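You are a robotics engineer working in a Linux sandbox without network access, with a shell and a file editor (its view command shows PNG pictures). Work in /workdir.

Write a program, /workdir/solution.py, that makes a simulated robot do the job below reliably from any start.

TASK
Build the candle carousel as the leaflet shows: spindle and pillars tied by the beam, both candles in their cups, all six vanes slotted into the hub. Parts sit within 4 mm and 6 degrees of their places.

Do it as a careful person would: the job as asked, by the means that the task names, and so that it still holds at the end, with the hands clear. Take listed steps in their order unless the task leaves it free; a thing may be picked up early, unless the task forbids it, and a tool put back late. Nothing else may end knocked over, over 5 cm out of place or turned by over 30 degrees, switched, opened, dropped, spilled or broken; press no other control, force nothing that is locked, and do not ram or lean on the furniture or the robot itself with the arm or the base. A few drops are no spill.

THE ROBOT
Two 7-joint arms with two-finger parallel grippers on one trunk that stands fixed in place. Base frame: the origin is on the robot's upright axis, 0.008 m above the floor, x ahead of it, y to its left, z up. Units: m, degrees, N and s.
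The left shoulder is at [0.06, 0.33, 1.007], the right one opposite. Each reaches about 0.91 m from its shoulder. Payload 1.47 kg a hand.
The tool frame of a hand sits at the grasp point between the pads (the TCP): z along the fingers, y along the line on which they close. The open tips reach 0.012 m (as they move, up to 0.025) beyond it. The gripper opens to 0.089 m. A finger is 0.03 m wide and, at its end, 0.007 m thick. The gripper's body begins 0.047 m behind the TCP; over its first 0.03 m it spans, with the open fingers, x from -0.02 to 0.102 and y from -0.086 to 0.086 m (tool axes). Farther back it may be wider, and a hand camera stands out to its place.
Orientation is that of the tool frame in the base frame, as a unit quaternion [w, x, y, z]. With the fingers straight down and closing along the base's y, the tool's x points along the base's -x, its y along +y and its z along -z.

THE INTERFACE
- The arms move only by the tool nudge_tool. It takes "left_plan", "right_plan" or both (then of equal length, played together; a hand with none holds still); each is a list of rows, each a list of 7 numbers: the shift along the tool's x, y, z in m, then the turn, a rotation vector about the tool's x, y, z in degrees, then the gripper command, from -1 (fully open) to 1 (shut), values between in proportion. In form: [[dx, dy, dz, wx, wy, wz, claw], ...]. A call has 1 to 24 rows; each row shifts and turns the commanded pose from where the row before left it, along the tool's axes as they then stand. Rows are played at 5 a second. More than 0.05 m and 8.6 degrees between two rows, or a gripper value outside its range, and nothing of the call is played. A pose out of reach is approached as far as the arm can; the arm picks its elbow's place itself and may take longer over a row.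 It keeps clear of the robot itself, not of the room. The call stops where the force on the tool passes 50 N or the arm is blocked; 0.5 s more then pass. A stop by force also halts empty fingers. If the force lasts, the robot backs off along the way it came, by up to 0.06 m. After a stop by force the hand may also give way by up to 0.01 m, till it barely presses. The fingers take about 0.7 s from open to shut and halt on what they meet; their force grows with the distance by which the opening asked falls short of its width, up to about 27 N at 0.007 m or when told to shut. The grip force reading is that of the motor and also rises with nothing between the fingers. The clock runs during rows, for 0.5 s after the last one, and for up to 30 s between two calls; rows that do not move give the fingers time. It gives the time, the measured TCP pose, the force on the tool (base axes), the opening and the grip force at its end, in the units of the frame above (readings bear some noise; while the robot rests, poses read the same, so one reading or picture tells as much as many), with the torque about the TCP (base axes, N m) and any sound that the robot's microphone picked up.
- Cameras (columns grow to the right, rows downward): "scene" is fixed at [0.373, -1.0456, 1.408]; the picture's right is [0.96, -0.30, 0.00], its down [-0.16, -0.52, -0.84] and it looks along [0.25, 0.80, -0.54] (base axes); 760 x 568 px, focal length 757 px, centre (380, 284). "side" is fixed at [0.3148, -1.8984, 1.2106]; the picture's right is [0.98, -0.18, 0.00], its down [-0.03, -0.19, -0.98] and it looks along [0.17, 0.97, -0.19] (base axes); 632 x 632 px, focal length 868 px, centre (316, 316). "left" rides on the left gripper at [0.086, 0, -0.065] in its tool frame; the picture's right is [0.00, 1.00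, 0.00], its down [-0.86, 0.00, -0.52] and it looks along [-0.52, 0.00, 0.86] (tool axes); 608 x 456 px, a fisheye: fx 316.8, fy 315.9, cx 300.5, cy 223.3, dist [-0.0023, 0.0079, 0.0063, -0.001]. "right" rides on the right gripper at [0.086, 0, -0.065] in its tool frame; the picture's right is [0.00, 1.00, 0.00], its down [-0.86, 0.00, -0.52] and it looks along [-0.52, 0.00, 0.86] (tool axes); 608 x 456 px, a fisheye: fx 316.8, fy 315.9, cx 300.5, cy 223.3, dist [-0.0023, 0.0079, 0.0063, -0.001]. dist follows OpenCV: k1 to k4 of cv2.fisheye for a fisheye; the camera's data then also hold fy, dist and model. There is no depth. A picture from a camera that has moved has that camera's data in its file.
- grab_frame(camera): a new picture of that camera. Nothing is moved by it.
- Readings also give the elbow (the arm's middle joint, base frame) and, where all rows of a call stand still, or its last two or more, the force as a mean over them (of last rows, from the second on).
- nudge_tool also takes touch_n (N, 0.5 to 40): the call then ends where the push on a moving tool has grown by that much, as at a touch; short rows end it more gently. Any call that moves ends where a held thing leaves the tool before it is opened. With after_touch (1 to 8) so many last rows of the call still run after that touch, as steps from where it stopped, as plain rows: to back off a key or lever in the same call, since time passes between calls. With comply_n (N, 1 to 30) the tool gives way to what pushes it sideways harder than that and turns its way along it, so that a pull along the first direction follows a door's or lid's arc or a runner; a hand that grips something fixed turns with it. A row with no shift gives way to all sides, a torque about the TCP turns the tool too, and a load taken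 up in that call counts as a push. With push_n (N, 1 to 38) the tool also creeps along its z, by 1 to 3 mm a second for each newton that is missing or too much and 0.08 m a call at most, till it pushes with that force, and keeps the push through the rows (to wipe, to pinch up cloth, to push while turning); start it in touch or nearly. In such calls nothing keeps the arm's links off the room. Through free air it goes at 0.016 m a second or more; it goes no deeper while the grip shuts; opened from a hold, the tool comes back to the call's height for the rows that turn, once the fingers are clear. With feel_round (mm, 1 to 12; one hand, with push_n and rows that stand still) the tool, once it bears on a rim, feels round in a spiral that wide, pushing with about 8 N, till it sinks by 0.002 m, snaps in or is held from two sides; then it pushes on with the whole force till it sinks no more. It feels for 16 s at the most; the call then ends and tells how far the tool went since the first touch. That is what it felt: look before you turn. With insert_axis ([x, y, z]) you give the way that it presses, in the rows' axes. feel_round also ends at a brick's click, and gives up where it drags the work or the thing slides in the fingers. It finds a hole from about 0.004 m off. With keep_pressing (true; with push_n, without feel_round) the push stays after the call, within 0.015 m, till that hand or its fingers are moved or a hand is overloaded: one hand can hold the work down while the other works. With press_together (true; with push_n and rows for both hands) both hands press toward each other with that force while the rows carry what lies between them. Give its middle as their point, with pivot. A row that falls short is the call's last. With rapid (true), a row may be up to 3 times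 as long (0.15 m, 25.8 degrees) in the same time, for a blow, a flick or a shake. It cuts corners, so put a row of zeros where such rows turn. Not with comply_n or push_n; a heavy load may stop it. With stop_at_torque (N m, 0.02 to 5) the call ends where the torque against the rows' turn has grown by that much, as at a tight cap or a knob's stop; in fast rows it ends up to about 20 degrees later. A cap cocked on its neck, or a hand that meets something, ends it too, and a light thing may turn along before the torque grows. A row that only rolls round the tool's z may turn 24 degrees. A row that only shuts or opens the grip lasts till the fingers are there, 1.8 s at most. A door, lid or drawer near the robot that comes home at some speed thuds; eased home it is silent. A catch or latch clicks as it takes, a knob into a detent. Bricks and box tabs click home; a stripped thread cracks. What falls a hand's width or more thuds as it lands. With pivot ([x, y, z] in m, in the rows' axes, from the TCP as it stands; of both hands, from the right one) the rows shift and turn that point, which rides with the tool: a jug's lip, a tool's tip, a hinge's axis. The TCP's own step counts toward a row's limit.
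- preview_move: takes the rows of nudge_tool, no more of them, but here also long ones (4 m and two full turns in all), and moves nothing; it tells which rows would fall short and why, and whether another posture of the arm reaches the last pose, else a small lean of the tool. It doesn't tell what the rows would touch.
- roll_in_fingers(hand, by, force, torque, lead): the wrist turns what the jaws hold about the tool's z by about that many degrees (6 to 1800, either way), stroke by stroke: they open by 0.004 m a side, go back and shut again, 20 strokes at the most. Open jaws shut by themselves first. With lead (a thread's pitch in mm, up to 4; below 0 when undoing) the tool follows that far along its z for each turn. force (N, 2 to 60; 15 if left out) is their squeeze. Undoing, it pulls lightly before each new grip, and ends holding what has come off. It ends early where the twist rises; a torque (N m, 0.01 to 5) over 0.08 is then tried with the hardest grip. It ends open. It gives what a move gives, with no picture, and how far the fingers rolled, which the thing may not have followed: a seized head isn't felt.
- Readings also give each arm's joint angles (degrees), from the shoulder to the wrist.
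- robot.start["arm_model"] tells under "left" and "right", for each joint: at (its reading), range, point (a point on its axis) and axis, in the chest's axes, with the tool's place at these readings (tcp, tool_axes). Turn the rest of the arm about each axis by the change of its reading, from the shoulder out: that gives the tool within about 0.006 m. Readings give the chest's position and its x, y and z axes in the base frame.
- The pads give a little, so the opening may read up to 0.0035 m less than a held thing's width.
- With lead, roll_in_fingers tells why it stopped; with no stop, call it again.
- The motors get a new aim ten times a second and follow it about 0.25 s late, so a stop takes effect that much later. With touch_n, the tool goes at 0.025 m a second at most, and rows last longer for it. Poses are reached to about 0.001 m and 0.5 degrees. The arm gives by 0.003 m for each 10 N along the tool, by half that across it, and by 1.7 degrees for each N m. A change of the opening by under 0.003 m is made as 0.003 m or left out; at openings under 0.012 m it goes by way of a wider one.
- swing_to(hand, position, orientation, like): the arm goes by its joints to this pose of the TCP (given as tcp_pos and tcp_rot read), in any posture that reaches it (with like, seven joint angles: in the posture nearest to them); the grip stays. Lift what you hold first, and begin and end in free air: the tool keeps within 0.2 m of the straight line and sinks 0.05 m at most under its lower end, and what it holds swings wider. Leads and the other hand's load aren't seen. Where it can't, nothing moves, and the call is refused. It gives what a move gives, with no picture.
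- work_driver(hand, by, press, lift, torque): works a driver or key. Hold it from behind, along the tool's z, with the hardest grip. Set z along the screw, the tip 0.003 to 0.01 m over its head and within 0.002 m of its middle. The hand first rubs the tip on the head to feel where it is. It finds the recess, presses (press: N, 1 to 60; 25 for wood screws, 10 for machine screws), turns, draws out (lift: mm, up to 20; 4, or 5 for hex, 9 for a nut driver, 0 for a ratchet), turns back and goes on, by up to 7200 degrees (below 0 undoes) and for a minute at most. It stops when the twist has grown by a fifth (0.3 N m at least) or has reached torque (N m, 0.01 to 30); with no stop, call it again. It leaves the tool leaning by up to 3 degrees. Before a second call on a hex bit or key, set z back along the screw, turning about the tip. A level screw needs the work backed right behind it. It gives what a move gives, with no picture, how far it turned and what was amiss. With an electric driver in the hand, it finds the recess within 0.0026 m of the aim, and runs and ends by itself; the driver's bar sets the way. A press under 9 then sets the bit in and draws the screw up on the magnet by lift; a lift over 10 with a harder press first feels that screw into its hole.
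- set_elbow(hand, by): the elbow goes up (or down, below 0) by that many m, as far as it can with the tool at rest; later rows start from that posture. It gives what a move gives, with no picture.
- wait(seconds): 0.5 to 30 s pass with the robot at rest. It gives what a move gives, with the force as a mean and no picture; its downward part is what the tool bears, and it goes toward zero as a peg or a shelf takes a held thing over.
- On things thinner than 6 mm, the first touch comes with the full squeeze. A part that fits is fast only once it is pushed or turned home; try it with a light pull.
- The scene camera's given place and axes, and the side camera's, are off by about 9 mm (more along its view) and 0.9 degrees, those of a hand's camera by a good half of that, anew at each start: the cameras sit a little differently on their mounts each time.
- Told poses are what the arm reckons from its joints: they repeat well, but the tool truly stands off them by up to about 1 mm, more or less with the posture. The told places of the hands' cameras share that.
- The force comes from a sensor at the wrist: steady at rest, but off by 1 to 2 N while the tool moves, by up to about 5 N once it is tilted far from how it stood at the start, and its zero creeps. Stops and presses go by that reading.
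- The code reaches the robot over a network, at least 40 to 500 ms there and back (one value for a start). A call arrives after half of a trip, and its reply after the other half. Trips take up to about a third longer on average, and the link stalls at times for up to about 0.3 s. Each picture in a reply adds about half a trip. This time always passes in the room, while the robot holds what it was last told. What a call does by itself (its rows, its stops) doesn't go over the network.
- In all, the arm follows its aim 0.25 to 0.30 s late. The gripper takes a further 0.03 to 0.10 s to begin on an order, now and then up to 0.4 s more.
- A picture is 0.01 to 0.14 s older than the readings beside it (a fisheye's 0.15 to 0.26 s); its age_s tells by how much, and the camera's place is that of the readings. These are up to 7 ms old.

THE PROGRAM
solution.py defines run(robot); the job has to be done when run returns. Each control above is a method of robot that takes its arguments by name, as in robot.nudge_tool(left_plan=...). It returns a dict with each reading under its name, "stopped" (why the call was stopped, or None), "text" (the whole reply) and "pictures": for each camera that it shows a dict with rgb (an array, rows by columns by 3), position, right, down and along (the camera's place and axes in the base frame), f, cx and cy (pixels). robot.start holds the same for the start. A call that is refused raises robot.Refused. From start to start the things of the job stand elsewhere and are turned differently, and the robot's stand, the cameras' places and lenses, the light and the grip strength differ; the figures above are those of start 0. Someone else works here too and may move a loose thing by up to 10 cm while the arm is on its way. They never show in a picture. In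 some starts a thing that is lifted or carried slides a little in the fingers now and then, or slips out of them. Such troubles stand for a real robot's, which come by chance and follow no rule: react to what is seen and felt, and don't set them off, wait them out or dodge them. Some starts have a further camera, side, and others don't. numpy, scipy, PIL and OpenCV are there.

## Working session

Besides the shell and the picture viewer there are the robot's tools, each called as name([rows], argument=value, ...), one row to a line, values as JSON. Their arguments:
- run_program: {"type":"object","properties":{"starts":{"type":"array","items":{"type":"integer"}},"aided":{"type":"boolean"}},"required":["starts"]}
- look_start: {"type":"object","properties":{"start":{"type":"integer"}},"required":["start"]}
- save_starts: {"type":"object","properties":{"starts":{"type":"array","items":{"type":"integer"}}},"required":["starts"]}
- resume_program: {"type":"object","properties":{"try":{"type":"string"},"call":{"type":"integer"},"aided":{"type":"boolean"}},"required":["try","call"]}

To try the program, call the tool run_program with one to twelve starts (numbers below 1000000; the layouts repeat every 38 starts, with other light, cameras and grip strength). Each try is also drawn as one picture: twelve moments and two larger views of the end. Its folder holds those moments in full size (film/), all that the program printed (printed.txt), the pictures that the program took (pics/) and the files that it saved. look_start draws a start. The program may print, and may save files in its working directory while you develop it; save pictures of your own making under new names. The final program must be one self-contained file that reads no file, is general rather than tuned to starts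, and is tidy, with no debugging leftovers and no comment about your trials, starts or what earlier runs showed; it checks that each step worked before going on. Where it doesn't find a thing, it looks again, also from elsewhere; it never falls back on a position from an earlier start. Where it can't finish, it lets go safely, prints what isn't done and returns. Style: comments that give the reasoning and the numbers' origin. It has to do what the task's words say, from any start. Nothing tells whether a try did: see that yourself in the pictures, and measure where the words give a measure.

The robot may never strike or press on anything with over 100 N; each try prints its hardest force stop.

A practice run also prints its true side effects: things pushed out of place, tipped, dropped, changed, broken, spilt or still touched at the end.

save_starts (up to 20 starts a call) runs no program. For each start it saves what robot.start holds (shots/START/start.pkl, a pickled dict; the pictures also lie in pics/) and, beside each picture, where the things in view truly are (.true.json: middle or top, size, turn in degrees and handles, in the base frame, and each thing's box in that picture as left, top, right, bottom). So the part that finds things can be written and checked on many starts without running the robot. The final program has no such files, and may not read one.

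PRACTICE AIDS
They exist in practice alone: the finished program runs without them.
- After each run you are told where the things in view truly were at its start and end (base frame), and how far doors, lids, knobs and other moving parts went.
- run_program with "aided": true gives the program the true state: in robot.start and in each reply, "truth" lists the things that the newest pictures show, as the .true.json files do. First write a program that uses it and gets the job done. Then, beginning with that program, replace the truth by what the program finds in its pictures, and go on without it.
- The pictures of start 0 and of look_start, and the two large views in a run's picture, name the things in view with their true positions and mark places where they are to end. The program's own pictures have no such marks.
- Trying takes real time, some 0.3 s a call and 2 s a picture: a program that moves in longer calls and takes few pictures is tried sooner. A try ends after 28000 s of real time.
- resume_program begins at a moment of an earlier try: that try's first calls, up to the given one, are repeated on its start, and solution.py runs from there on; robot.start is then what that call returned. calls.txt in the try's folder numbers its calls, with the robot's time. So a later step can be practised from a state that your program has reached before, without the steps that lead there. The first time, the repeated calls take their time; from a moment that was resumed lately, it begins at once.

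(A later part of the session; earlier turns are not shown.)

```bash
        hover = self.target(carry, first) @ raised(first.depth + HOVER) @ inverse(part.pose)
        self.travel(arm, lifted(hover, 30 * MM), carry.end.angles)
        arm.move(hover, 5, touch_n=4)
        for joint in JOINTS[part.shape]:
            self.join(carry, joint)
        self.let_go(arm, self.bearer_for(part.shape))
        views = self.look(*self.arms)
        self.measure(views, part, PLAY[part.shape] + doubt(1, 0.5))
        log('PLACED', part.shape.name, part.pose[:3, 3] * 1e3, mmdeg(inverse(nominal(part)) @ part.pose))  # DEV
        if agreement(views, part, self.things)[0] < SURE or not at_home(part):
            raise Mishap(f'the {part.shape.name} does not sit right')

    # ---- turning the hub ----

    def turn_hub(self, angles):
        """Turn the hub by whichever of angles is easiest, or part of the way."""
        for share in (1, 1 / 2, 1 / 3):
            stroke = self.stroke([share * angle for angle in angles])
            if stroke:
                break
        else:
            raise Mishap('no hand can turn the hub')
        cost, vane, arm, grasp, stop, angle = stroke
        log('TURN', arm.name, round(cost, 2), grasp.pitch, round(angle), share)  # DEV
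        hub = self.seated(HUB)[0]
        wanted = bearing(hub.pose[:, 0]) + angle
        self.approach(vane, arm, grasp, stop)
        angle += wrap(wanted - angle - bearing(hub.pose[:, 0]))
        # The fingers stay open, and take up their slack about 45 mm from the spindle.
        slack = np.sign(angle) * np.degrees((arm.gap - grasp.width) / 2 / 45)
        eased = (1 - np.cos(np.linspace(0, np.pi, 6 + int(abs(angle) / 7))[1:])) / 2
        stopped = arm.play([self.about_spindle(part_way) @ arm.aim
                            for part_way in [*eased * (angle + slack), angle + slack, angle]])
        self.back_off(arm)
        if stopped:
            raise Mishap(stopped)
        hub.pose = inverse(self.base.pose) @ self.about_spindle(angle) @ hub.place
        self.measure(self.look(arm))

    def offer_slot(self):
        """The slots for the next vane, with the hub turned till one of them is easy to reach.

        The first three vanes go into every other slot, as in the leaflet; that keeps the hub level.
        """
        hub, slots = self.seated(HUB)[0], self.free_seats(VANE)
        threes = [[slot for slot in SEATS[VANE][k::2] if any(slot is free for free in slots)] for k in (0, 1)]
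        if 0 < len(threes[0]) != len(threes[1]) > 0:
            slots = min(threes, key=len)
        for _ in range(3):
            now = self.direct(self.loose(VANE), slots)
            anyhow = self.direct_anywhere()
            if not self.seated(VANE) or not anyhow or (now and now.cost < anyhow.cost + 0.8):
                break
            turns = [wrap(bearing(anyhow.way[:, 0]) - bearing(slot[:, 0])) for slot in slots]
            least = min(turns, key=abs)
            # Within 20 degrees of the best side a slot is as good as there.
            self.turn_hub([angle - np.clip(angle / 2, -20, 20) for angle in turns if abs(angle) < abs(least) + 45])
        return slots

    def direct_anywhere(self):
        """The easiest Carry of a vane if a free slot faced any way wanted."""
        things = self.things
        self.things = [thing for thing in things if thing not in self.seated(VANE)]
        carry = self.direct(self.loose(VANE), [spin @ SEATS[VANE][0] for spin in ROUND])
        self.things = things
        return carry

    # ---- the steps ----

    def add(self, shape):
        """Bring a part of that shape into its seat, or a carry nearer to it."""
        parts = [part for part in self.loose(shape) if part.holder] or self.loose(shape)
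        if not parts:
            raise Mishap(f'no loose {shape.name} was found')
        if shape is VANE:
            ways = self.offer_slot()
        else:
            # The far seat first, while nothing stands in front of it.
            seat = max(self.free_seats(shape), key=lambda pose: (self.base.pose @ pose)[0, 3])
            ways = [seat @ spin for spin in SPINS[shape]]
        carry = self.direct(parts, ways)
        if not carry:
            anywhere = [spin @ SEATS[VANE][0] for spin in ROUND] if shape is VANE else ways
            carry = next(filter(None, (self.indirect(part, anywhere) for part in parts)), None)
        if not carry:
            raise Mishap(f'no hand can bring the {shape.name} to its place')
        log('PLAN', shape.name, carry.arm.name, round(carry.cost, 2), carry.grasp.pitch, carry.start.angles.round(), carry.way is not None, carry.end.angles.round())  # DEV
        if not carry.part.holder:
            self.pick(carry)
        if carry.way is None:
            self.put_down(carry)
        else:
            self.seat(carry)

    def withdraw(self):
        """Take both hands up out of the work and park them."""
        self.things = [thing for thing in self.things if not thing.holder or thing.holder.load is thing]
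        for arm in self.arms:
            if arm.load:
                arm.glide(lifted(arm.aim, 30 * MM), 5)
            elif self.clearances(arm, arm.pose[None], arm.angles[None], arm.gap).min() < 15 * MM:
                self.back_off(arm)
        for arm in self.arms:
            self.clear_away(arm)

    def build(self):
        for arm in self.arms:
            arm.glide(lifted(arm.pose, max(arm.shoulder[2] + 0.1 - arm.pose[2, 3], 0)), 40)
        mishaps, lost = collections.Counter(), True
        while True:
            shape = next((shape for shape in SEATS if self.free_seats(shape)), None)
            step = shape, len(self.seated(shape))
            try:
                if lost:
                    self.withdraw()
                    self.survey()
                    lost = False
                elif shape:
                    self.add(shape)
                else:
                    break
            except Mishap as mishap:
                log('MISHAP', mishap)  # DEV
                lost = True
                mishaps[step] += 1
                if mishaps[step] >= PATIENCE - 4:
                    break
        self.withdraw()


def run(robot):
    Job(robot).build()
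E
python - <<'E'
p='/workdir/src/c_parts.py'; s=open(p).read()
s=s.replace('''
ROUND = [turn''','''LAID_OUT = {shape: rests[:2 if shape in (SPINDLE, HUB, VANE) else 1] for shape, rests in RESTS.items()}
# The rests in which a part is put down to be taken anew.
LAYOVERS = {SPINDLE: RESTS[SPINDLE][1:2], PILLAR: RESTS[PILLAR][1:], CANDLE: RESTS[CANDLE][1:],
            BEAM: RESTS[BEAM], HUB: RESTS[HUB], VANE: RESTS[VANE][1:]}

ROUND = [turn''')
s+='FORKS = [grasp for grasp in GRASPS[VANE] if grasp.firm][:4]\n'
open(p,'w').write(s)
E
./build.sh tap.py; sed -i "s/in('base',)/in('base','SURVEY','seat?')/" t13.py; python t13.py runs/012_start0
```

```text
base [ 583.52 -127.68  732.01] 0.87 1566 [ 1.08  4.22  6.23  0.24  0.14 -0.49] [ 4.3  -4.55 -4.14 -0.29  0.09 -0.07]
seat? hub 0.04 [-0.39 -0.32 -0.27 -2.82  1.57  0.04]
seat? beam 0.0 [-0.3   0.08 -0.68 -0.01  0.02  0.1 ]
seat? pillar 0.01 [ 0.02  0.29 -2.03 -0.46  0.25  0.  ]
seat? pillar 0.0 [ 0.14  0.11 -0.21 -0.13  0.16  0.  ]
seat? spindle 0.16 [ 0.04 -0.17  0.38  0.89  2.16 -0.02]
seat? candle 0.0 [-0.24 -0.04 -0.45  0.02 -0.31  0.  ]
seat? candle 0.0 [-0.07  0.09 -0.05 -0.16 -0.01 -0.  ]
SURVEY 6 [('ba', 584, -128, 753), ('le', 881, -401, 865), ('bl', 688, 232, 743), ('ra', 700, -423, 745), ('sp', 858, 291, 832), ('pi', 687, 202, 825), ('pi', 689, 247, 825), ('be', 552, 229, 739), ('hu', 488, -302, 743), ('ca', 686, 157, 773), ('ca', 685, 112, 773), ('va', 549, -475, 740), ('va', 654, -304, 751), ('va', 642, -441, 751), ('va', 651, -349, 751), ('va', 646, -395, 751), ('va', 638, -487, 751)]
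17 14.67252779006958
```

run_program(starts=[0,3,11,8], aided=true)

```text
start 0: the program ran to its end; ended at 750 s after 348 calls; force stops 0; side effects: none; picture: runs/014_start0/film.png
truly, at the start (base frame, m): carousel base middle [0.583, -0.128, 0.751], turned 5.0 degrees; carousel spindle middle [0.857, 0.291, 0.832], turned 112.0 degrees; carousel pillar middle [0.688, 0.247, 0.825], turned -2.0 degrees; carousel candle middle [0.685, 0.157, 0.773], turned -2.0 degrees; carousel pillar middle [0.686, 0.202, 0.825], turned -2.0 degrees; carousel candle middle [0.684, 0.112, 0.773], turned -2.0 degrees; carousel beam middle [0.551, 0.228, 0.738], turned 13.0 degrees; carousel hub middle [0.487, -0.302, 0.743], turned 137.0 degrees; carousel vane middle [0.653, -0.303, 0.75], turned 175.0 degrees; carousel vane middle [0.649, -0.349, 0.75], turned 175.0 degrees; carousel vane middle [0.645, -0.395, 0.75], turned 175.0 degrees; carousel vane middle [0.641, -0.441, 0.75], turned 175.0 degrees; carousel vane middle [0.637, -0.486, 0.75], turned 175.0 degrees; carousel vane middle [0.548, -0.473, 0.738], turned 98.0 degrees; carousel parts block middle [0.687, 0.232, 0.743], turned -92.0 degrees
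truly, at the end (base frame, m): carousel base middle [0.583, -0.128, 0.751], turned 5.0 degrees; carousel spindle middle [0.583, -0.127, 0.852], turned 86.0 degrees; carousel pillar middle [0.65, -0.122, 0.836], turned 18.0 degrees; carousel candle middle [0.577, -0.057, 0.788], turned -27.0 degrees; carousel pillar middle [0.515, -0.133, 0.836], turned -27.0 degrees; carousel candle middle [0.589, -0.198, 0.788], turned -12.0 degrees; carousel beam middle [0.583, -0.128, 0.912], turned 5.0 degrees; carousel hub middle [0.487, -0.301, 0.743], turned 137.0 degrees; carousel vane middle [0.653, -0.303, 0.75], turned 175.0 degrees; carousel vane middle [0.649, -0.349, 0.75], turned 175.0 degrees; carousel vane middle [0.645, -0.395, 0.75], turned 175.0 degrees; carousel vane middle [0.641, -0.441, 0.75], turned 175.0 degrees; carousel vane middle [0.637, -0.486, 0.75], turned 175.0 degrees; carousel vane middle [0.548, -0.473, 0.738], turned 98.0 degrees

start 3: the program ran to its end; ended at 630 s after 314 calls; force stops 0; side effects: none; picture: runs/014_start3/film.png
truly, at the start (base frame, m): carousel base middle [0.565, 0.042, 0.751], turned -83.0 degrees; carousel spindle middle [0.704, 0.468, 0.832], turned 15.0 degrees; carousel pillar middle [0.555, 0.336, 0.825], turned -5.0 degrees; carousel candle middle [0.546, 0.246, 0.773], turned -5.0 degrees; carousel pillar middle [0.55, 0.291, 0.825], turned -5.0 degrees; carousel candle middle [0.542, 0.201, 0.773], turned -5.0 degrees; carousel beam middle [0.41, 0.287, 0.739], turned 77.0 degrees; carousel hub middle [0.409, -0.138, 0.743], turned 57.0 degrees; carousel vane middle [0.526, -0.16, 0.75], turned 168.0 degrees; carousel vane middle [0.65, -0.234, 0.739], turned -101.0 degrees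; carousel vane middle [0.507, -0.25, 0.75], turned 168.0 degrees; carousel vane middle [0.498, -0.295, 0.75], turned 168.0 degrees; carousel vane middle [0.489, -0.34, 0.75], turned 168.0 degrees; carousel vane middle [0.479, -0.385, 0.75], turned 168.0 degrees; vane rail middle [0.558, -0.284, 0.745], turned 168.0 degrees; carousel parts block middle [0.553, 0.321, 0.744], turned -95.0 degrees
truly, at the end (base frame, m): carousel base middle [0.565, 0.042, 0.751], turned -83.0 degrees; carousel spindle middle [0.565, 0.042, 0.852], turned -23.0 degrees; carousel pillar middle [0.557, 0.11, 0.836], turned -104.0 degrees; carousel candle middle [0.495, 0.033, 0.788], turned -11.0 degrees; carousel pillar middle [0.574, -0.025, 0.836], turned -29.0 degrees; carousel candle middle [0.636, 0.051, 0.788], turned -117.0 degrees; carousel beam middle [0.565, 0.042, 0.913], turned 97.0 degrees; carousel hub middle [0.409, -0.138, 0.743], turned 57.0 degrees; carousel vane middle [0.526, -0.16, 0.75], turned 168.0 degrees; carousel vane middle [0.65, -0.234, 0.739], turned -101.0 degrees; carousel vane middle [0.507, -0.25, 0.75], turned 168.0 degrees; carousel vane middle [0.498, -0.295, 0.75], turned 168.0 degrees; carousel vane middle [0.489, -0.34, 0.75], turned 168.0 degrees; carousel vane middle [0.479, -0.385, 0.75], turned 168.0 degrees; carousel parts block middle [0.552, 0.322, 0.744], turned -96.0 degrees; vane rail middle [0.558, -0.284, 0.745], turned 168.0 degrees

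start 11: the program ran to its end; ended at 656 s after 289 calls; force stops 0; side effects: none; picture: runs/014_start11/film.png
truly, at the start (base frame, m): carousel base middle [0.581, -0.04, 0.759], turned -81.0 degrees; carousel spindle middle [0.42, 0.43, 0.84], turned 5.0 degrees; carousel pillar middle [0.656, 0.249, 0.833], turned -8.0 degrees; carousel candle middle [0.643, 0.16, 0.781], turned -8.0 degrees; carousel pillar middle [0.65, 0.205, 0.833], turned -8.0 degrees; carousel candle middle [0.637, 0.116, 0.781], turned -8.0 degrees; carousel beam middle [0.412, 0.192, 0.747], turned 178.0 degrees; carousel hub middle [0.472, -0.228, 0.751], turned -84.0 degrees; carousel vane middle [0.603, -0.221, 0.758], turned 169.0 degrees; carousel vane middle [0.594, -0.266, 0.758], turned 169.0 degrees; carousel vane middle [0.586, -0.312, 0.758], turned 169.0 degrees; carousel vane middle [0.577, -0.357, 0.758], turned 169.0 degrees; carousel vane middle [0.568, -0.402, 0.758], turned 169.0 degrees; carousel vane middle [0.375, -0.47, 0.747], turned 147.0 degrees; vane rail middle [0.637, -0.345, 0.753], turned 169.0 degrees; candle carousel leaflet middle [0.864, -0.238, 0.873], turned -85.0 degrees
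truly, at the end (base frame, m): carousel base middle [0.581, -0.04, 0.759], turned -81.0 degrees; carousel spindle middle [0.581, -0.04, 0.86], turned -136.0 degrees; carousel pillar middle [0.571, 0.027, 0.844], turned -29.0 degrees; carousel candle middle [0.651, -0.029, 0.796], turned -1.0 degrees; carousel pillar middle [0.591, -0.107, 0.844], turned -50.0 degrees; carousel candle middle [0.511, -0.051, 0.796], turned -29.0 degrees; carousel beam middle [0.581, -0.039, 0.921], turned 99.0 degrees; carousel hub middle [0.482, -0.326, 0.751], turned -81.0 degrees; carousel vane middle [0.603, -0.221, 0.758], turned 169.0 degrees; carousel vane middle [0.594, -0.266, 0.758], turned 169.0 degrees; carousel vane middle [0.586, -0.312, 0.758], turned 169.0 degrees; carousel vane middle [0.577, -0.357, 0.758], turned 169.0 degrees; carousel vane middle [0.568, -0.402, 0.758], turned 169.0 degrees; carousel vane middle [0.375, -0.47, 0.747], turned 147.0 degrees

start 8: the program ran to its end; ended at 639 s after 305 calls; force stops 0; side effects: none; picture: runs/014_start8/film.png
truly, at the start (base frame, m): carousel base middle [0.552, 0.049, 0.758], turned -160.0 degrees; carousel spindle middle [0.723, 0.435, 0.827], turned -34.0 degrees; carousel pillar middle [0.629, 0.363, 0.832], turned -7.0 degrees; carousel candle middle [0.618, 0.274, 0.78], turned -7.0 degrees; carousel pillar middle [0.624, 0.319, 0.832], turned -7.0 degrees; carousel candle middle [0.613, 0.229, 0.78], turned -7.0 degrees; carousel beam middle [0.398, 0.307, 0.746], turned -86.0 degrees; carousel hub middle [0.487, -0.225, 0.75], turned -167.0 degrees; carousel vane middle [0.576, -0.121, 0.758], turned -173.0 degrees; carousel vane middle [0.582, -0.167, 0.758], turned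 -173.0 degrees; carousel vane middle [0.587, -0.213, 0.758], turned -173.0 degrees; carousel vane middle [0.593, -0.258, 0.758], turned -173.0 degrees; carousel vane middle [0.479, -0.321, 0.746], turned -31.0 degrees; carousel vane middle [0.506, -0.456, 0.746], turned -154.0 degrees; carousel parts block middle [0.627, 0.348, 0.751], turned -97.0 degrees; vane rail middle [0.647, -0.229, 0.752], turned -173.0 degrees
truly, at the end (base frame, m): carousel base middle [0.552, 0.049, 0.758], turned -160.0 degrees; carousel spindle middle [0.552, 0.048, 0.859], turned -45.0 degrees; carousel pillar middle [0.616, 0.072, 0.843], turned -34.0 degrees; carousel candle middle [0.528, 0.115, 0.795], turned -47.0 degrees; carousel pillar middle [0.488, 0.026, 0.843], turned -49.0 degrees; carousel candle middle [0.576, -0.018, 0.795], turned -123.0 degrees; carousel beam middle [0.552, 0.049, 0.92], turned 19.0 degrees; carousel hub middle [0.487, -0.225, 0.75], turned -167.0 degrees; carousel vane middle [0.576, -0.121, 0.758], turned -173.0 degrees; carousel vane middle [0.582, -0.167, 0.758], turned -173.0 degrees; carousel vane middle [0.587, -0.213, 0.758], turned -173.0 degrees; carousel vane middle [0.593, -0.258, 0.758], turned -173.0 degrees; carousel vane middle [0.479, -0.321, 0.746], turned -31.0 degrees; carousel vane middle [0.506, -0.456, 0.746], turned -154.0 degrees
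```

```bash
cd /workdir && ls runs | tail -8 && wc -l src/*.py && for d in runs/014_start*; do echo "== $d"; grep -E 'MISHAP|PLAN|pre-grasp|gap|peck|PLACED|SURVEY' $d/log.txt | grep -vE 'cand |seat\?' | tail -25; done
```

```text
013_start0
013_start11
013_start3
013_start8
014_start0
014_start11
014_start3
014_start8
    99 src/a_geom.py
   161 src/b_shape.py
   308 src/c_parts.py
   287 src/d_vision.py
   158 src/e_search.py
   204 src/f_arm.py
   191 src/g_cell.py
   193 src/h_scene.py
   123 src/i_plan.py
   310 src/j_job.py
  2034 total
== runs/014_start0
[206 448s] PLAN candle left 0.08 60 [ 16.  46.   0. 123.   1. -49.  -0.] True [ 35.  43.  -1. 125.  -8. -48.   2.]
[213 464s] pre-grasp candle 0.88 37 [-0.99  0.43 -0.01  0.   -0.    0.  ]
[215 470s] gap 13.7 [-0.7 -2.1  1.1]
[231 516s] peck [0. 0.] left 1.1 of 13.5 True [0.04 0.04] [-0.6  0.2  0.9]
[236 521s] PLACED candle [ 0.56 70.76 20.95] [ 0.57  0.23  0.65  0.07 -0.67  0.  ]
[236 521s] PLAN beam right 0.38 20 [ 51.  59.  -0.  66. -19.  40.  51.] True [ 23.   7.  -0. 120. -11.  34.  26.]
[242 536s] pre-grasp beam 0.96 70 [ 0.61  0.38  0.52 -0.    0.   -0.03]
[244 541s] gap 24.099999999999998 [ 0.6  0.2 -0.1]
[259 571s] peck [0. 0.] left -3.9 of 12 False [-0.57  0.61] [-0.1  0.1  0. ]
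[272 602s] peck [0. 0.] left -0.8 of 12 True [0.11 0.06] [-0.3  0.   0.7]
[277 606s] PLACED beam [  0.12  -0.49 174.39] [ 0.12 -0.49 -0.61 -0.24  0.04  0.14]
[277 606s] PLAN hub right 0.15 0 [  4.  16.  -0. 138.  -0.  27. -14.] True [  21.   18.   -0.   95.   -0.   67. -118.]
[283 620s] pre-grasp hub 0.98 130 [ 0.14  0.05  0.09 -0.   -0.    0.07]
[285 625s] gap 60.1 [0.4 0.8 0.6]
[286 627s] MISHAP the fingers shut to 60.1 mm on the hub
[309 662s] SURVEY 6 [('ba', 583, -128, 752), ('be+', 583, -128, 913), ('pi+', 651, -122, 836), ('pi+', 516, -133, 835), ('sp+', 584, -128, 852), ('ca+', 589, -198, 788), ('ca+', 577, -57, 787), ('le', 881, -400, 865), ('bl', 687, 232, 743), ('ra', 700, -423, 745), ('hu', 487, -301, 743), ('va', 549, -475, 740), ('va', 643, -441, 751), ('va', 647, -395, 751), ('va', 655, -303, 750), ('va', 638, -487, 750), ('va', 650, -349, 750)]
[309 662s] PLAN hub right 0.15 0 [  4.  16.   0. 138.   0.  26.  46.] True [  21.   18.   -0.   95.   -0.   67. -118.]
[313 679s] pre-grasp hub 0.96 134 [ 0.15  0.45  0.1   0.   -0.    0.1 ]
[315 685s] gap 60.1 [0.5 0.3 0.4]
[316 686s] MISHAP the fingers shut to 60.1 mm on the hub
[339 723s] SURVEY 6 [('ba', 584, -127, 752), ('be+', 584, -128, 913), ('pi+', 516, -133, 836), ('pi+', 651, -122, 836), ('sp+', 583, -127, 853), ('ca+', 589, -198, 788), ('ca+', 578, -56, 788), ('le', 883, -416, 864), ('bl', 688, 232, 743), ('ra', 700, -423, 745), ('hu', 488, -301, 743), ('va', 655, -303, 751), ('va', 549, -475, 740), ('va', 639, -486, 751), ('va', 651, -349, 751), ('va', 647, -395, 751), ('va', 643, -441, 751)]
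[339 723s] PLAN hub right 0.15 0 [  4.  16.  -0. 138.  -0.  27. -13.] True [ 21.  18.  -0.  95.  -0.  68. -13.]
[343 739s] pre-grasp hub 0.96 134 [-0.11 -0.11  0.11  0.    0.   -0.02]
[345 744s] gap 60.1 [0.3 0.4 0.3]
[346 746s] MISHAP the fingers shut to 60.1 mm on the hub
== runs/014_start11
[146 350s] PLACED candle [ -0.   -70.88  20.98] [ 0.06 -0.1   0.68  0.08 -0.48  0.  ]
[146 350s] PLAN candle left 0.09 60 [ 24.  42.   1. 130.  11. -53.  -2.] True [ 43.  37.   1. 137.   8. -54.  -1.]
[152 366s] pre-grasp candle 0.88 37 [-0.77 -0.1  -0.    0.   -0.    0.  ]
[154 371s] gap 13.6 [0.2 0.1 0.3]
[171 405s] peck [0. 0.] left 1.2 of 13.5 True [-0.02 -0.12] [0.3 0.1 0.5]
[176 410s] PLACED candle [-0.31 71.   20.98] [ 0.21 -0.22  0.68 -0.13 -0.15 -0.  ]
[176 410s] PLAN beam left 0.33 0 [ 21.   7.   0. 148.   0.  25.  19.] True [ 35.  36.  -0.  72.  -0.  73. -46.]
[182 422s] pre-grasp beam 0.95 59 [-0.93 -0.42  0.19 -0.    0.   -0.08]
[184 428s] gap 24.0 [0.3 0.  0.5]
[199 463s] peck [0. 0.] left -3.3 of 12 False [-0.26 -0.37] [-0.2  0.6  0.3]
[222 521s] peck [0. 0.] left -0.7 of 12 True [0.94 0.17] [0.6 0.5 0.8]
[227 526s] PLACED beam [  0.28  -0.52 173.97] [-0.28  0.52 -1.03 -0.01  0.11 -0.22]
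[227 526s] PLAN hub right 0.15 0 [ 14.  14.  -0. 138.  -0.  28. -22.] True [29. 25. -0. 83. -0. 72. 50.]
[233 539s] pre-grasp hub 0.9 130 [ 0.1   0.03 -0.2  -0.   -0.   -0.05]
[235 545s] gap 60.0 [0.4 0.2 0. ]
[236 546s] MISHAP the fingers shut to 60.0 mm on the hub
[260 586s] SURVEY 6 [('ba', 581, -40, 761), ('be+', 581, -40, 922), ('pi+', 570, 26, 844), ('pi+', 591, -107, 844), ('sp+', 580, -41, 862), ('ca+', 511, -52, 797), ('ca+', 651, -29, 796), ('le', 872, -311, 872), ('bl', 655, 234, 752), ('ra', 637, -346, 754), ('hu', 473, -229, 752), ('va', 587, -312, 760), ('va', 596, -267, 759), ('va', 605, -222, 759), ('va', 578, -357, 760), ('va', 375, -470, 748), ('va', 569, -402, 760)]
[260 586s] PLAN hub right 0.15 0 [ 14.  14.  -0. 138.   0.  28.  38.] True [ 29.  25.  -0.  83.  -0.  72. -40.]
[264 601s] pre-grasp hub 0.0 130 [ 0.27  1.11 -0.    0.   -0.    0.03]
[264 601s] MISHAP the hub is not where it was
[280 630s] SURVEY 4 [('ba', 581, -40, 761), ('be+', 581, -40, 921), ('pi+', 591, -107, 846), ('pi+', 571, 27, 845), ('sp+', 581, -41, 861), ('ca+', 511, -51, 797), ('ca+', 651, -29, 794), ('le', 866, -249, 872), ('bl', 655, 233, 752), ('ra', 637, -345, 754), ('hu', 482, -326, 752), ('va', 587, -312, 759), ('va', 578, -357, 760), ('va', 604, -222, 759), ('va', 596, -267, 759), ('va', 569, -403, 760), ('va', 375, -470, 747)]
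[280 630s] PLAN hub right 0.14 0 [  0.  13.  -0. 139.  -0.  27.  21.] True [ 29.  25.  -0.  83.  -0.  72. -25.]
[284 644s] pre-grasp hub 0.94 130 [ 0.45  0.1  -0.4   0.   -0.   -0.58]
[286 650s] gap 60.0 [ 0.5 -0.1  0.2]
[287 651s] MISHAP the fingers shut to 60.0 mm on the hub
== runs/014_start3
[172 359s] peck [-0.7  0. ] left 1.1 of 13.5 True [ 0.44 -0.1 ] [0.  0.4 0.3]
[177 363s] PLACED candle [ 0.1  71.28 20.92] [-0.19  0.23  0.62  0.05 -0.03  0.  ]
[177 363s] PLAN beam left 0.3 0 [  7.   5.  -0. 153.  -0.  22. -96.] True [ 30.  23.   0.  92.   0.  65. -53.]
[183 375s] pre-grasp beam 0.96 68 [0.6  0.88 0.38 0.   0.01 0.03]
[185 380s] gap 24.0 [0.1 0.4 0. ]
[202 411s] peck [0. 0.] left -3.9 of 12 False [ 0.01 -0.14] [0.2 0.  0. ]
[223 459s] peck [0. 0.] left -0.7 of 12 True [ 0.42 -0.11] [-0.3  0.3  1.2]
[228 463s] PLACED beam [ -0.18  -0.53 174.76] [ 0.18  0.53 -0.24  0.07  0.2   0.01]
[228 463s] PLAN hub left 0.15 0 [ 53.  38.  -0. 100.  -0.  42. -10.] True [ 30.  22.   0.  89.   0.  69. -38.]
[235 476s] pre-grasp hub 0.96 130 [ 0.68 -0.07  0.1  -0.    0.    0.02]
[237 482s] gap 60.0 [0.2 0.3 0.1]
[238 483s] MISHAP the fingers shut to 60.0 mm on the hub
[262 519s] SURVEY 6 [('ba', 565, 43, 752), ('be+', 565, 43, 913), ('pi+', 556, 110, 834), ('pi+', 574, -24, 834), ('sp+', 564, 43, 854), ('ca+', 495, 34, 788), ('ca+', 636, 52, 787), ('le', 855, -143, 864), ('bl', 552, 323, 743), ('ra', 558, -283, 745), ('hu', 409, -138, 743), ('va', 650, -232, 739), ('va', 527, -159, 751), ('va', 499, -295, 751), ('va', 508, -250, 751), ('va', 480, -385, 751), ('va', 490, -340, 751)]
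[262 519s] PLAN hub right 0.14 0 [ 29.  12.   0. 144.   0.  24. -28.] True [ 36.  32.   0.  73.   0.  75. -91.]
[266 533s] pre-grasp hub 0.98 130 [-0.39 -0.26 -0.16  0.   -0.   -0.09]
[268 538s] gap 60.0 [-0.1 -0.1 -0.1]
[269 540s] MISHAP the fingers shut to 60.0 mm on the hub
[286 566s] SURVEY 4 [('ba', 564, 43, 752), ('be+', 565, 43, 913), ('pi+', 574, -24, 836), ('pi+', 556, 110, 836), ('sp+', 565, 43, 853), ('ca+', 494, 33, 788), ('ca', 635, 52, 785), ('le', 1013, -369, 863), ('bl', 552, 322, 743), ('ra', 558, -283, 745), ('hu', 409, -138, 743), ('va', 650, -232, 740), ('va', 508, -250, 751), ('va', 480, -385, 751), ('va', 526, -159, 751), ('va', 499, -295, 751), ('va', 489, -340, 751)]
[286 566s] PLAN candle left 0.6 45 [  11.   52.   -0.   73.   46.   73. -122.] True [  11.   51.    0.   74.   46.   73. -123.]
[290 582s] pre-grasp candle 0.67 9 [ 1.39  0.24  0.01 -0.    0.   -0.  ]
[292 587s] gap 14.0 [0.  0.1 0.1]
[306 613s] peck [0. 0.] left 0.5 of 13.5 True [0.31 0.12] [ 0.3 -0.3  0.4]
[311 617s] PLACED candle [ -0.39 -71.18  20.94] [ 0.25  0.35  0.64  0.44 -0.17  0.  ]
[311 617s] PLAN hub left 0.15 0 [ 53.  38.  -0. 100.  -0.  42. -10.] True [30. 22.  0. 89.  0. 69. 22.]
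[313 623s] MISHAP the left hand found no free way
== runs/014_start8
[162 350s] PLAN candle left 0.12 60 [ 10.  39.   1. 141.  11. -60.  -0.] True [ 11.  34.  -1. 148. -30. -62.  -1.]
[167 365s] pre-grasp candle 0.82 37 [ 0.28 -1.08  0.    0.    0.    0.  ]
[169 370s] gap 13.6 [ 3.2 -1.6  0.2]
[185 413s] peck [0. 0.] left 0.2 of 13.5 True [-0.15  0.16] [-0.1 -0.1  0.3]
[190 417s] PLACED candle [ 0.28 71.04 20.36] [ 0.11  0.26  0.06  0.31  0.23 -0.  ]
[190 417s] PLAN beam left 0.31 0 [  4.   2.  -0. 156.   0.  22. -82.] True [30. 20.  0. 96.  0. 64. 50.]
[195 427s] pre-grasp beam 0.96 68 [ 1.15  0.49  0.64 -0.    0.01 -0.18]
[197 432s] gap 24.099999999999998 [ 0.2 -0.8 -0.1]
[212 462s] peck [0. 0.] left -3.4 of 12 False [ 0.15 -0.01] [ 0.3 -0.5  0. ]
[234 503s] peck [0. 0.] left -0.6 of 12 True [ 0.34 -0.31] [-0.3  0.1  1.5]
[239 507s] PLACED beam [  0.04   0.77 174.24] [ 0.04  0.77 -0.76 -0.12  0.16 -0.32]
[239 507s] PLAN hub right 0.15 0 [ 14.  16.   0. 135.   0.  29.   0.] True [38. 30.  0. 75.  0. 75. 93.]
[245 518s] pre-grasp hub 0.89 134 [ 0.23 -0.08 -0.05 -0.    0.    0.11]
[247 524s] gap 59.8 [0.  0.2 0.3]
[248 525s] MISHAP the fingers shut to 59.8 mm on the hub
[272 562s] SURVEY 6 [('ba', 552, 49, 760), ('be+', 551, 48, 921), ('pi+', 488, 26, 845), ('pi+', 615, 71, 843), ('sp+', 551, 48, 861), ('ca+', 575, -18, 795), ('ca+', 527, 115, 795), ('le', 849, -153, 872), ('bl', 627, 349, 751), ('ra', 646, -228, 753), ('hu', 486, -225, 751), ('va', 478, -321, 748), ('va', 594, -258, 758), ('va', 588, -212, 758), ('va', 583, -167, 758), ('va', 506, -455, 748), ('va', 577, -121, 758)]
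[272 562s] PLAN hub right 0.14 0 [ 14.  16.   0. 135.   0.  29.   0.] True [ 38.  30.   0.  75.   0.  75. 123.]
[276 578s] pre-grasp hub 0.9 140 [ 0.35 -0.31 -0.29 -0.   -0.    0.01]
[278 584s] gap 59.8 [ 0.2 -0.2  0.3]
[279 585s] MISHAP the fingers shut to 59.8 mm on the hub
[296 614s] SURVEY 4 [('ba', 551, 49, 760), ('be+', 551, 48, 920), ('pi+', 487, 26, 843), ('pi+', 615, 71, 844), ('sp+', 552, 48, 861), ('ca+', 575, -18, 795), ('ca+', 527, 115, 798), ('bl', 627, 348, 751), ('ra', 646, -229, 753), ('hu', 486, -226, 751), ('va', 478, -321, 748), ('va', 577, -121, 759), ('va', 588, -213, 759), ('va', 582, -167, 758), ('va', 506, -455, 748), ('va', 594, -258, 758)]
[296 614s] PLAN hub right 0.15 0 [ 14.  16.   0. 136.   0.  29.   1.] True [38. 30. -0. 75.  0. 75.  3.]
[300 628s] pre-grasp hub 0.87 140 [ 0.38  0.14 -0.17 -0.   -0.    0.56]
[302 634s] gap 59.8 [0.  0.1 0.6]
[303 635s] MISHAP the fingers shut to 59.8 mm on the hub
```

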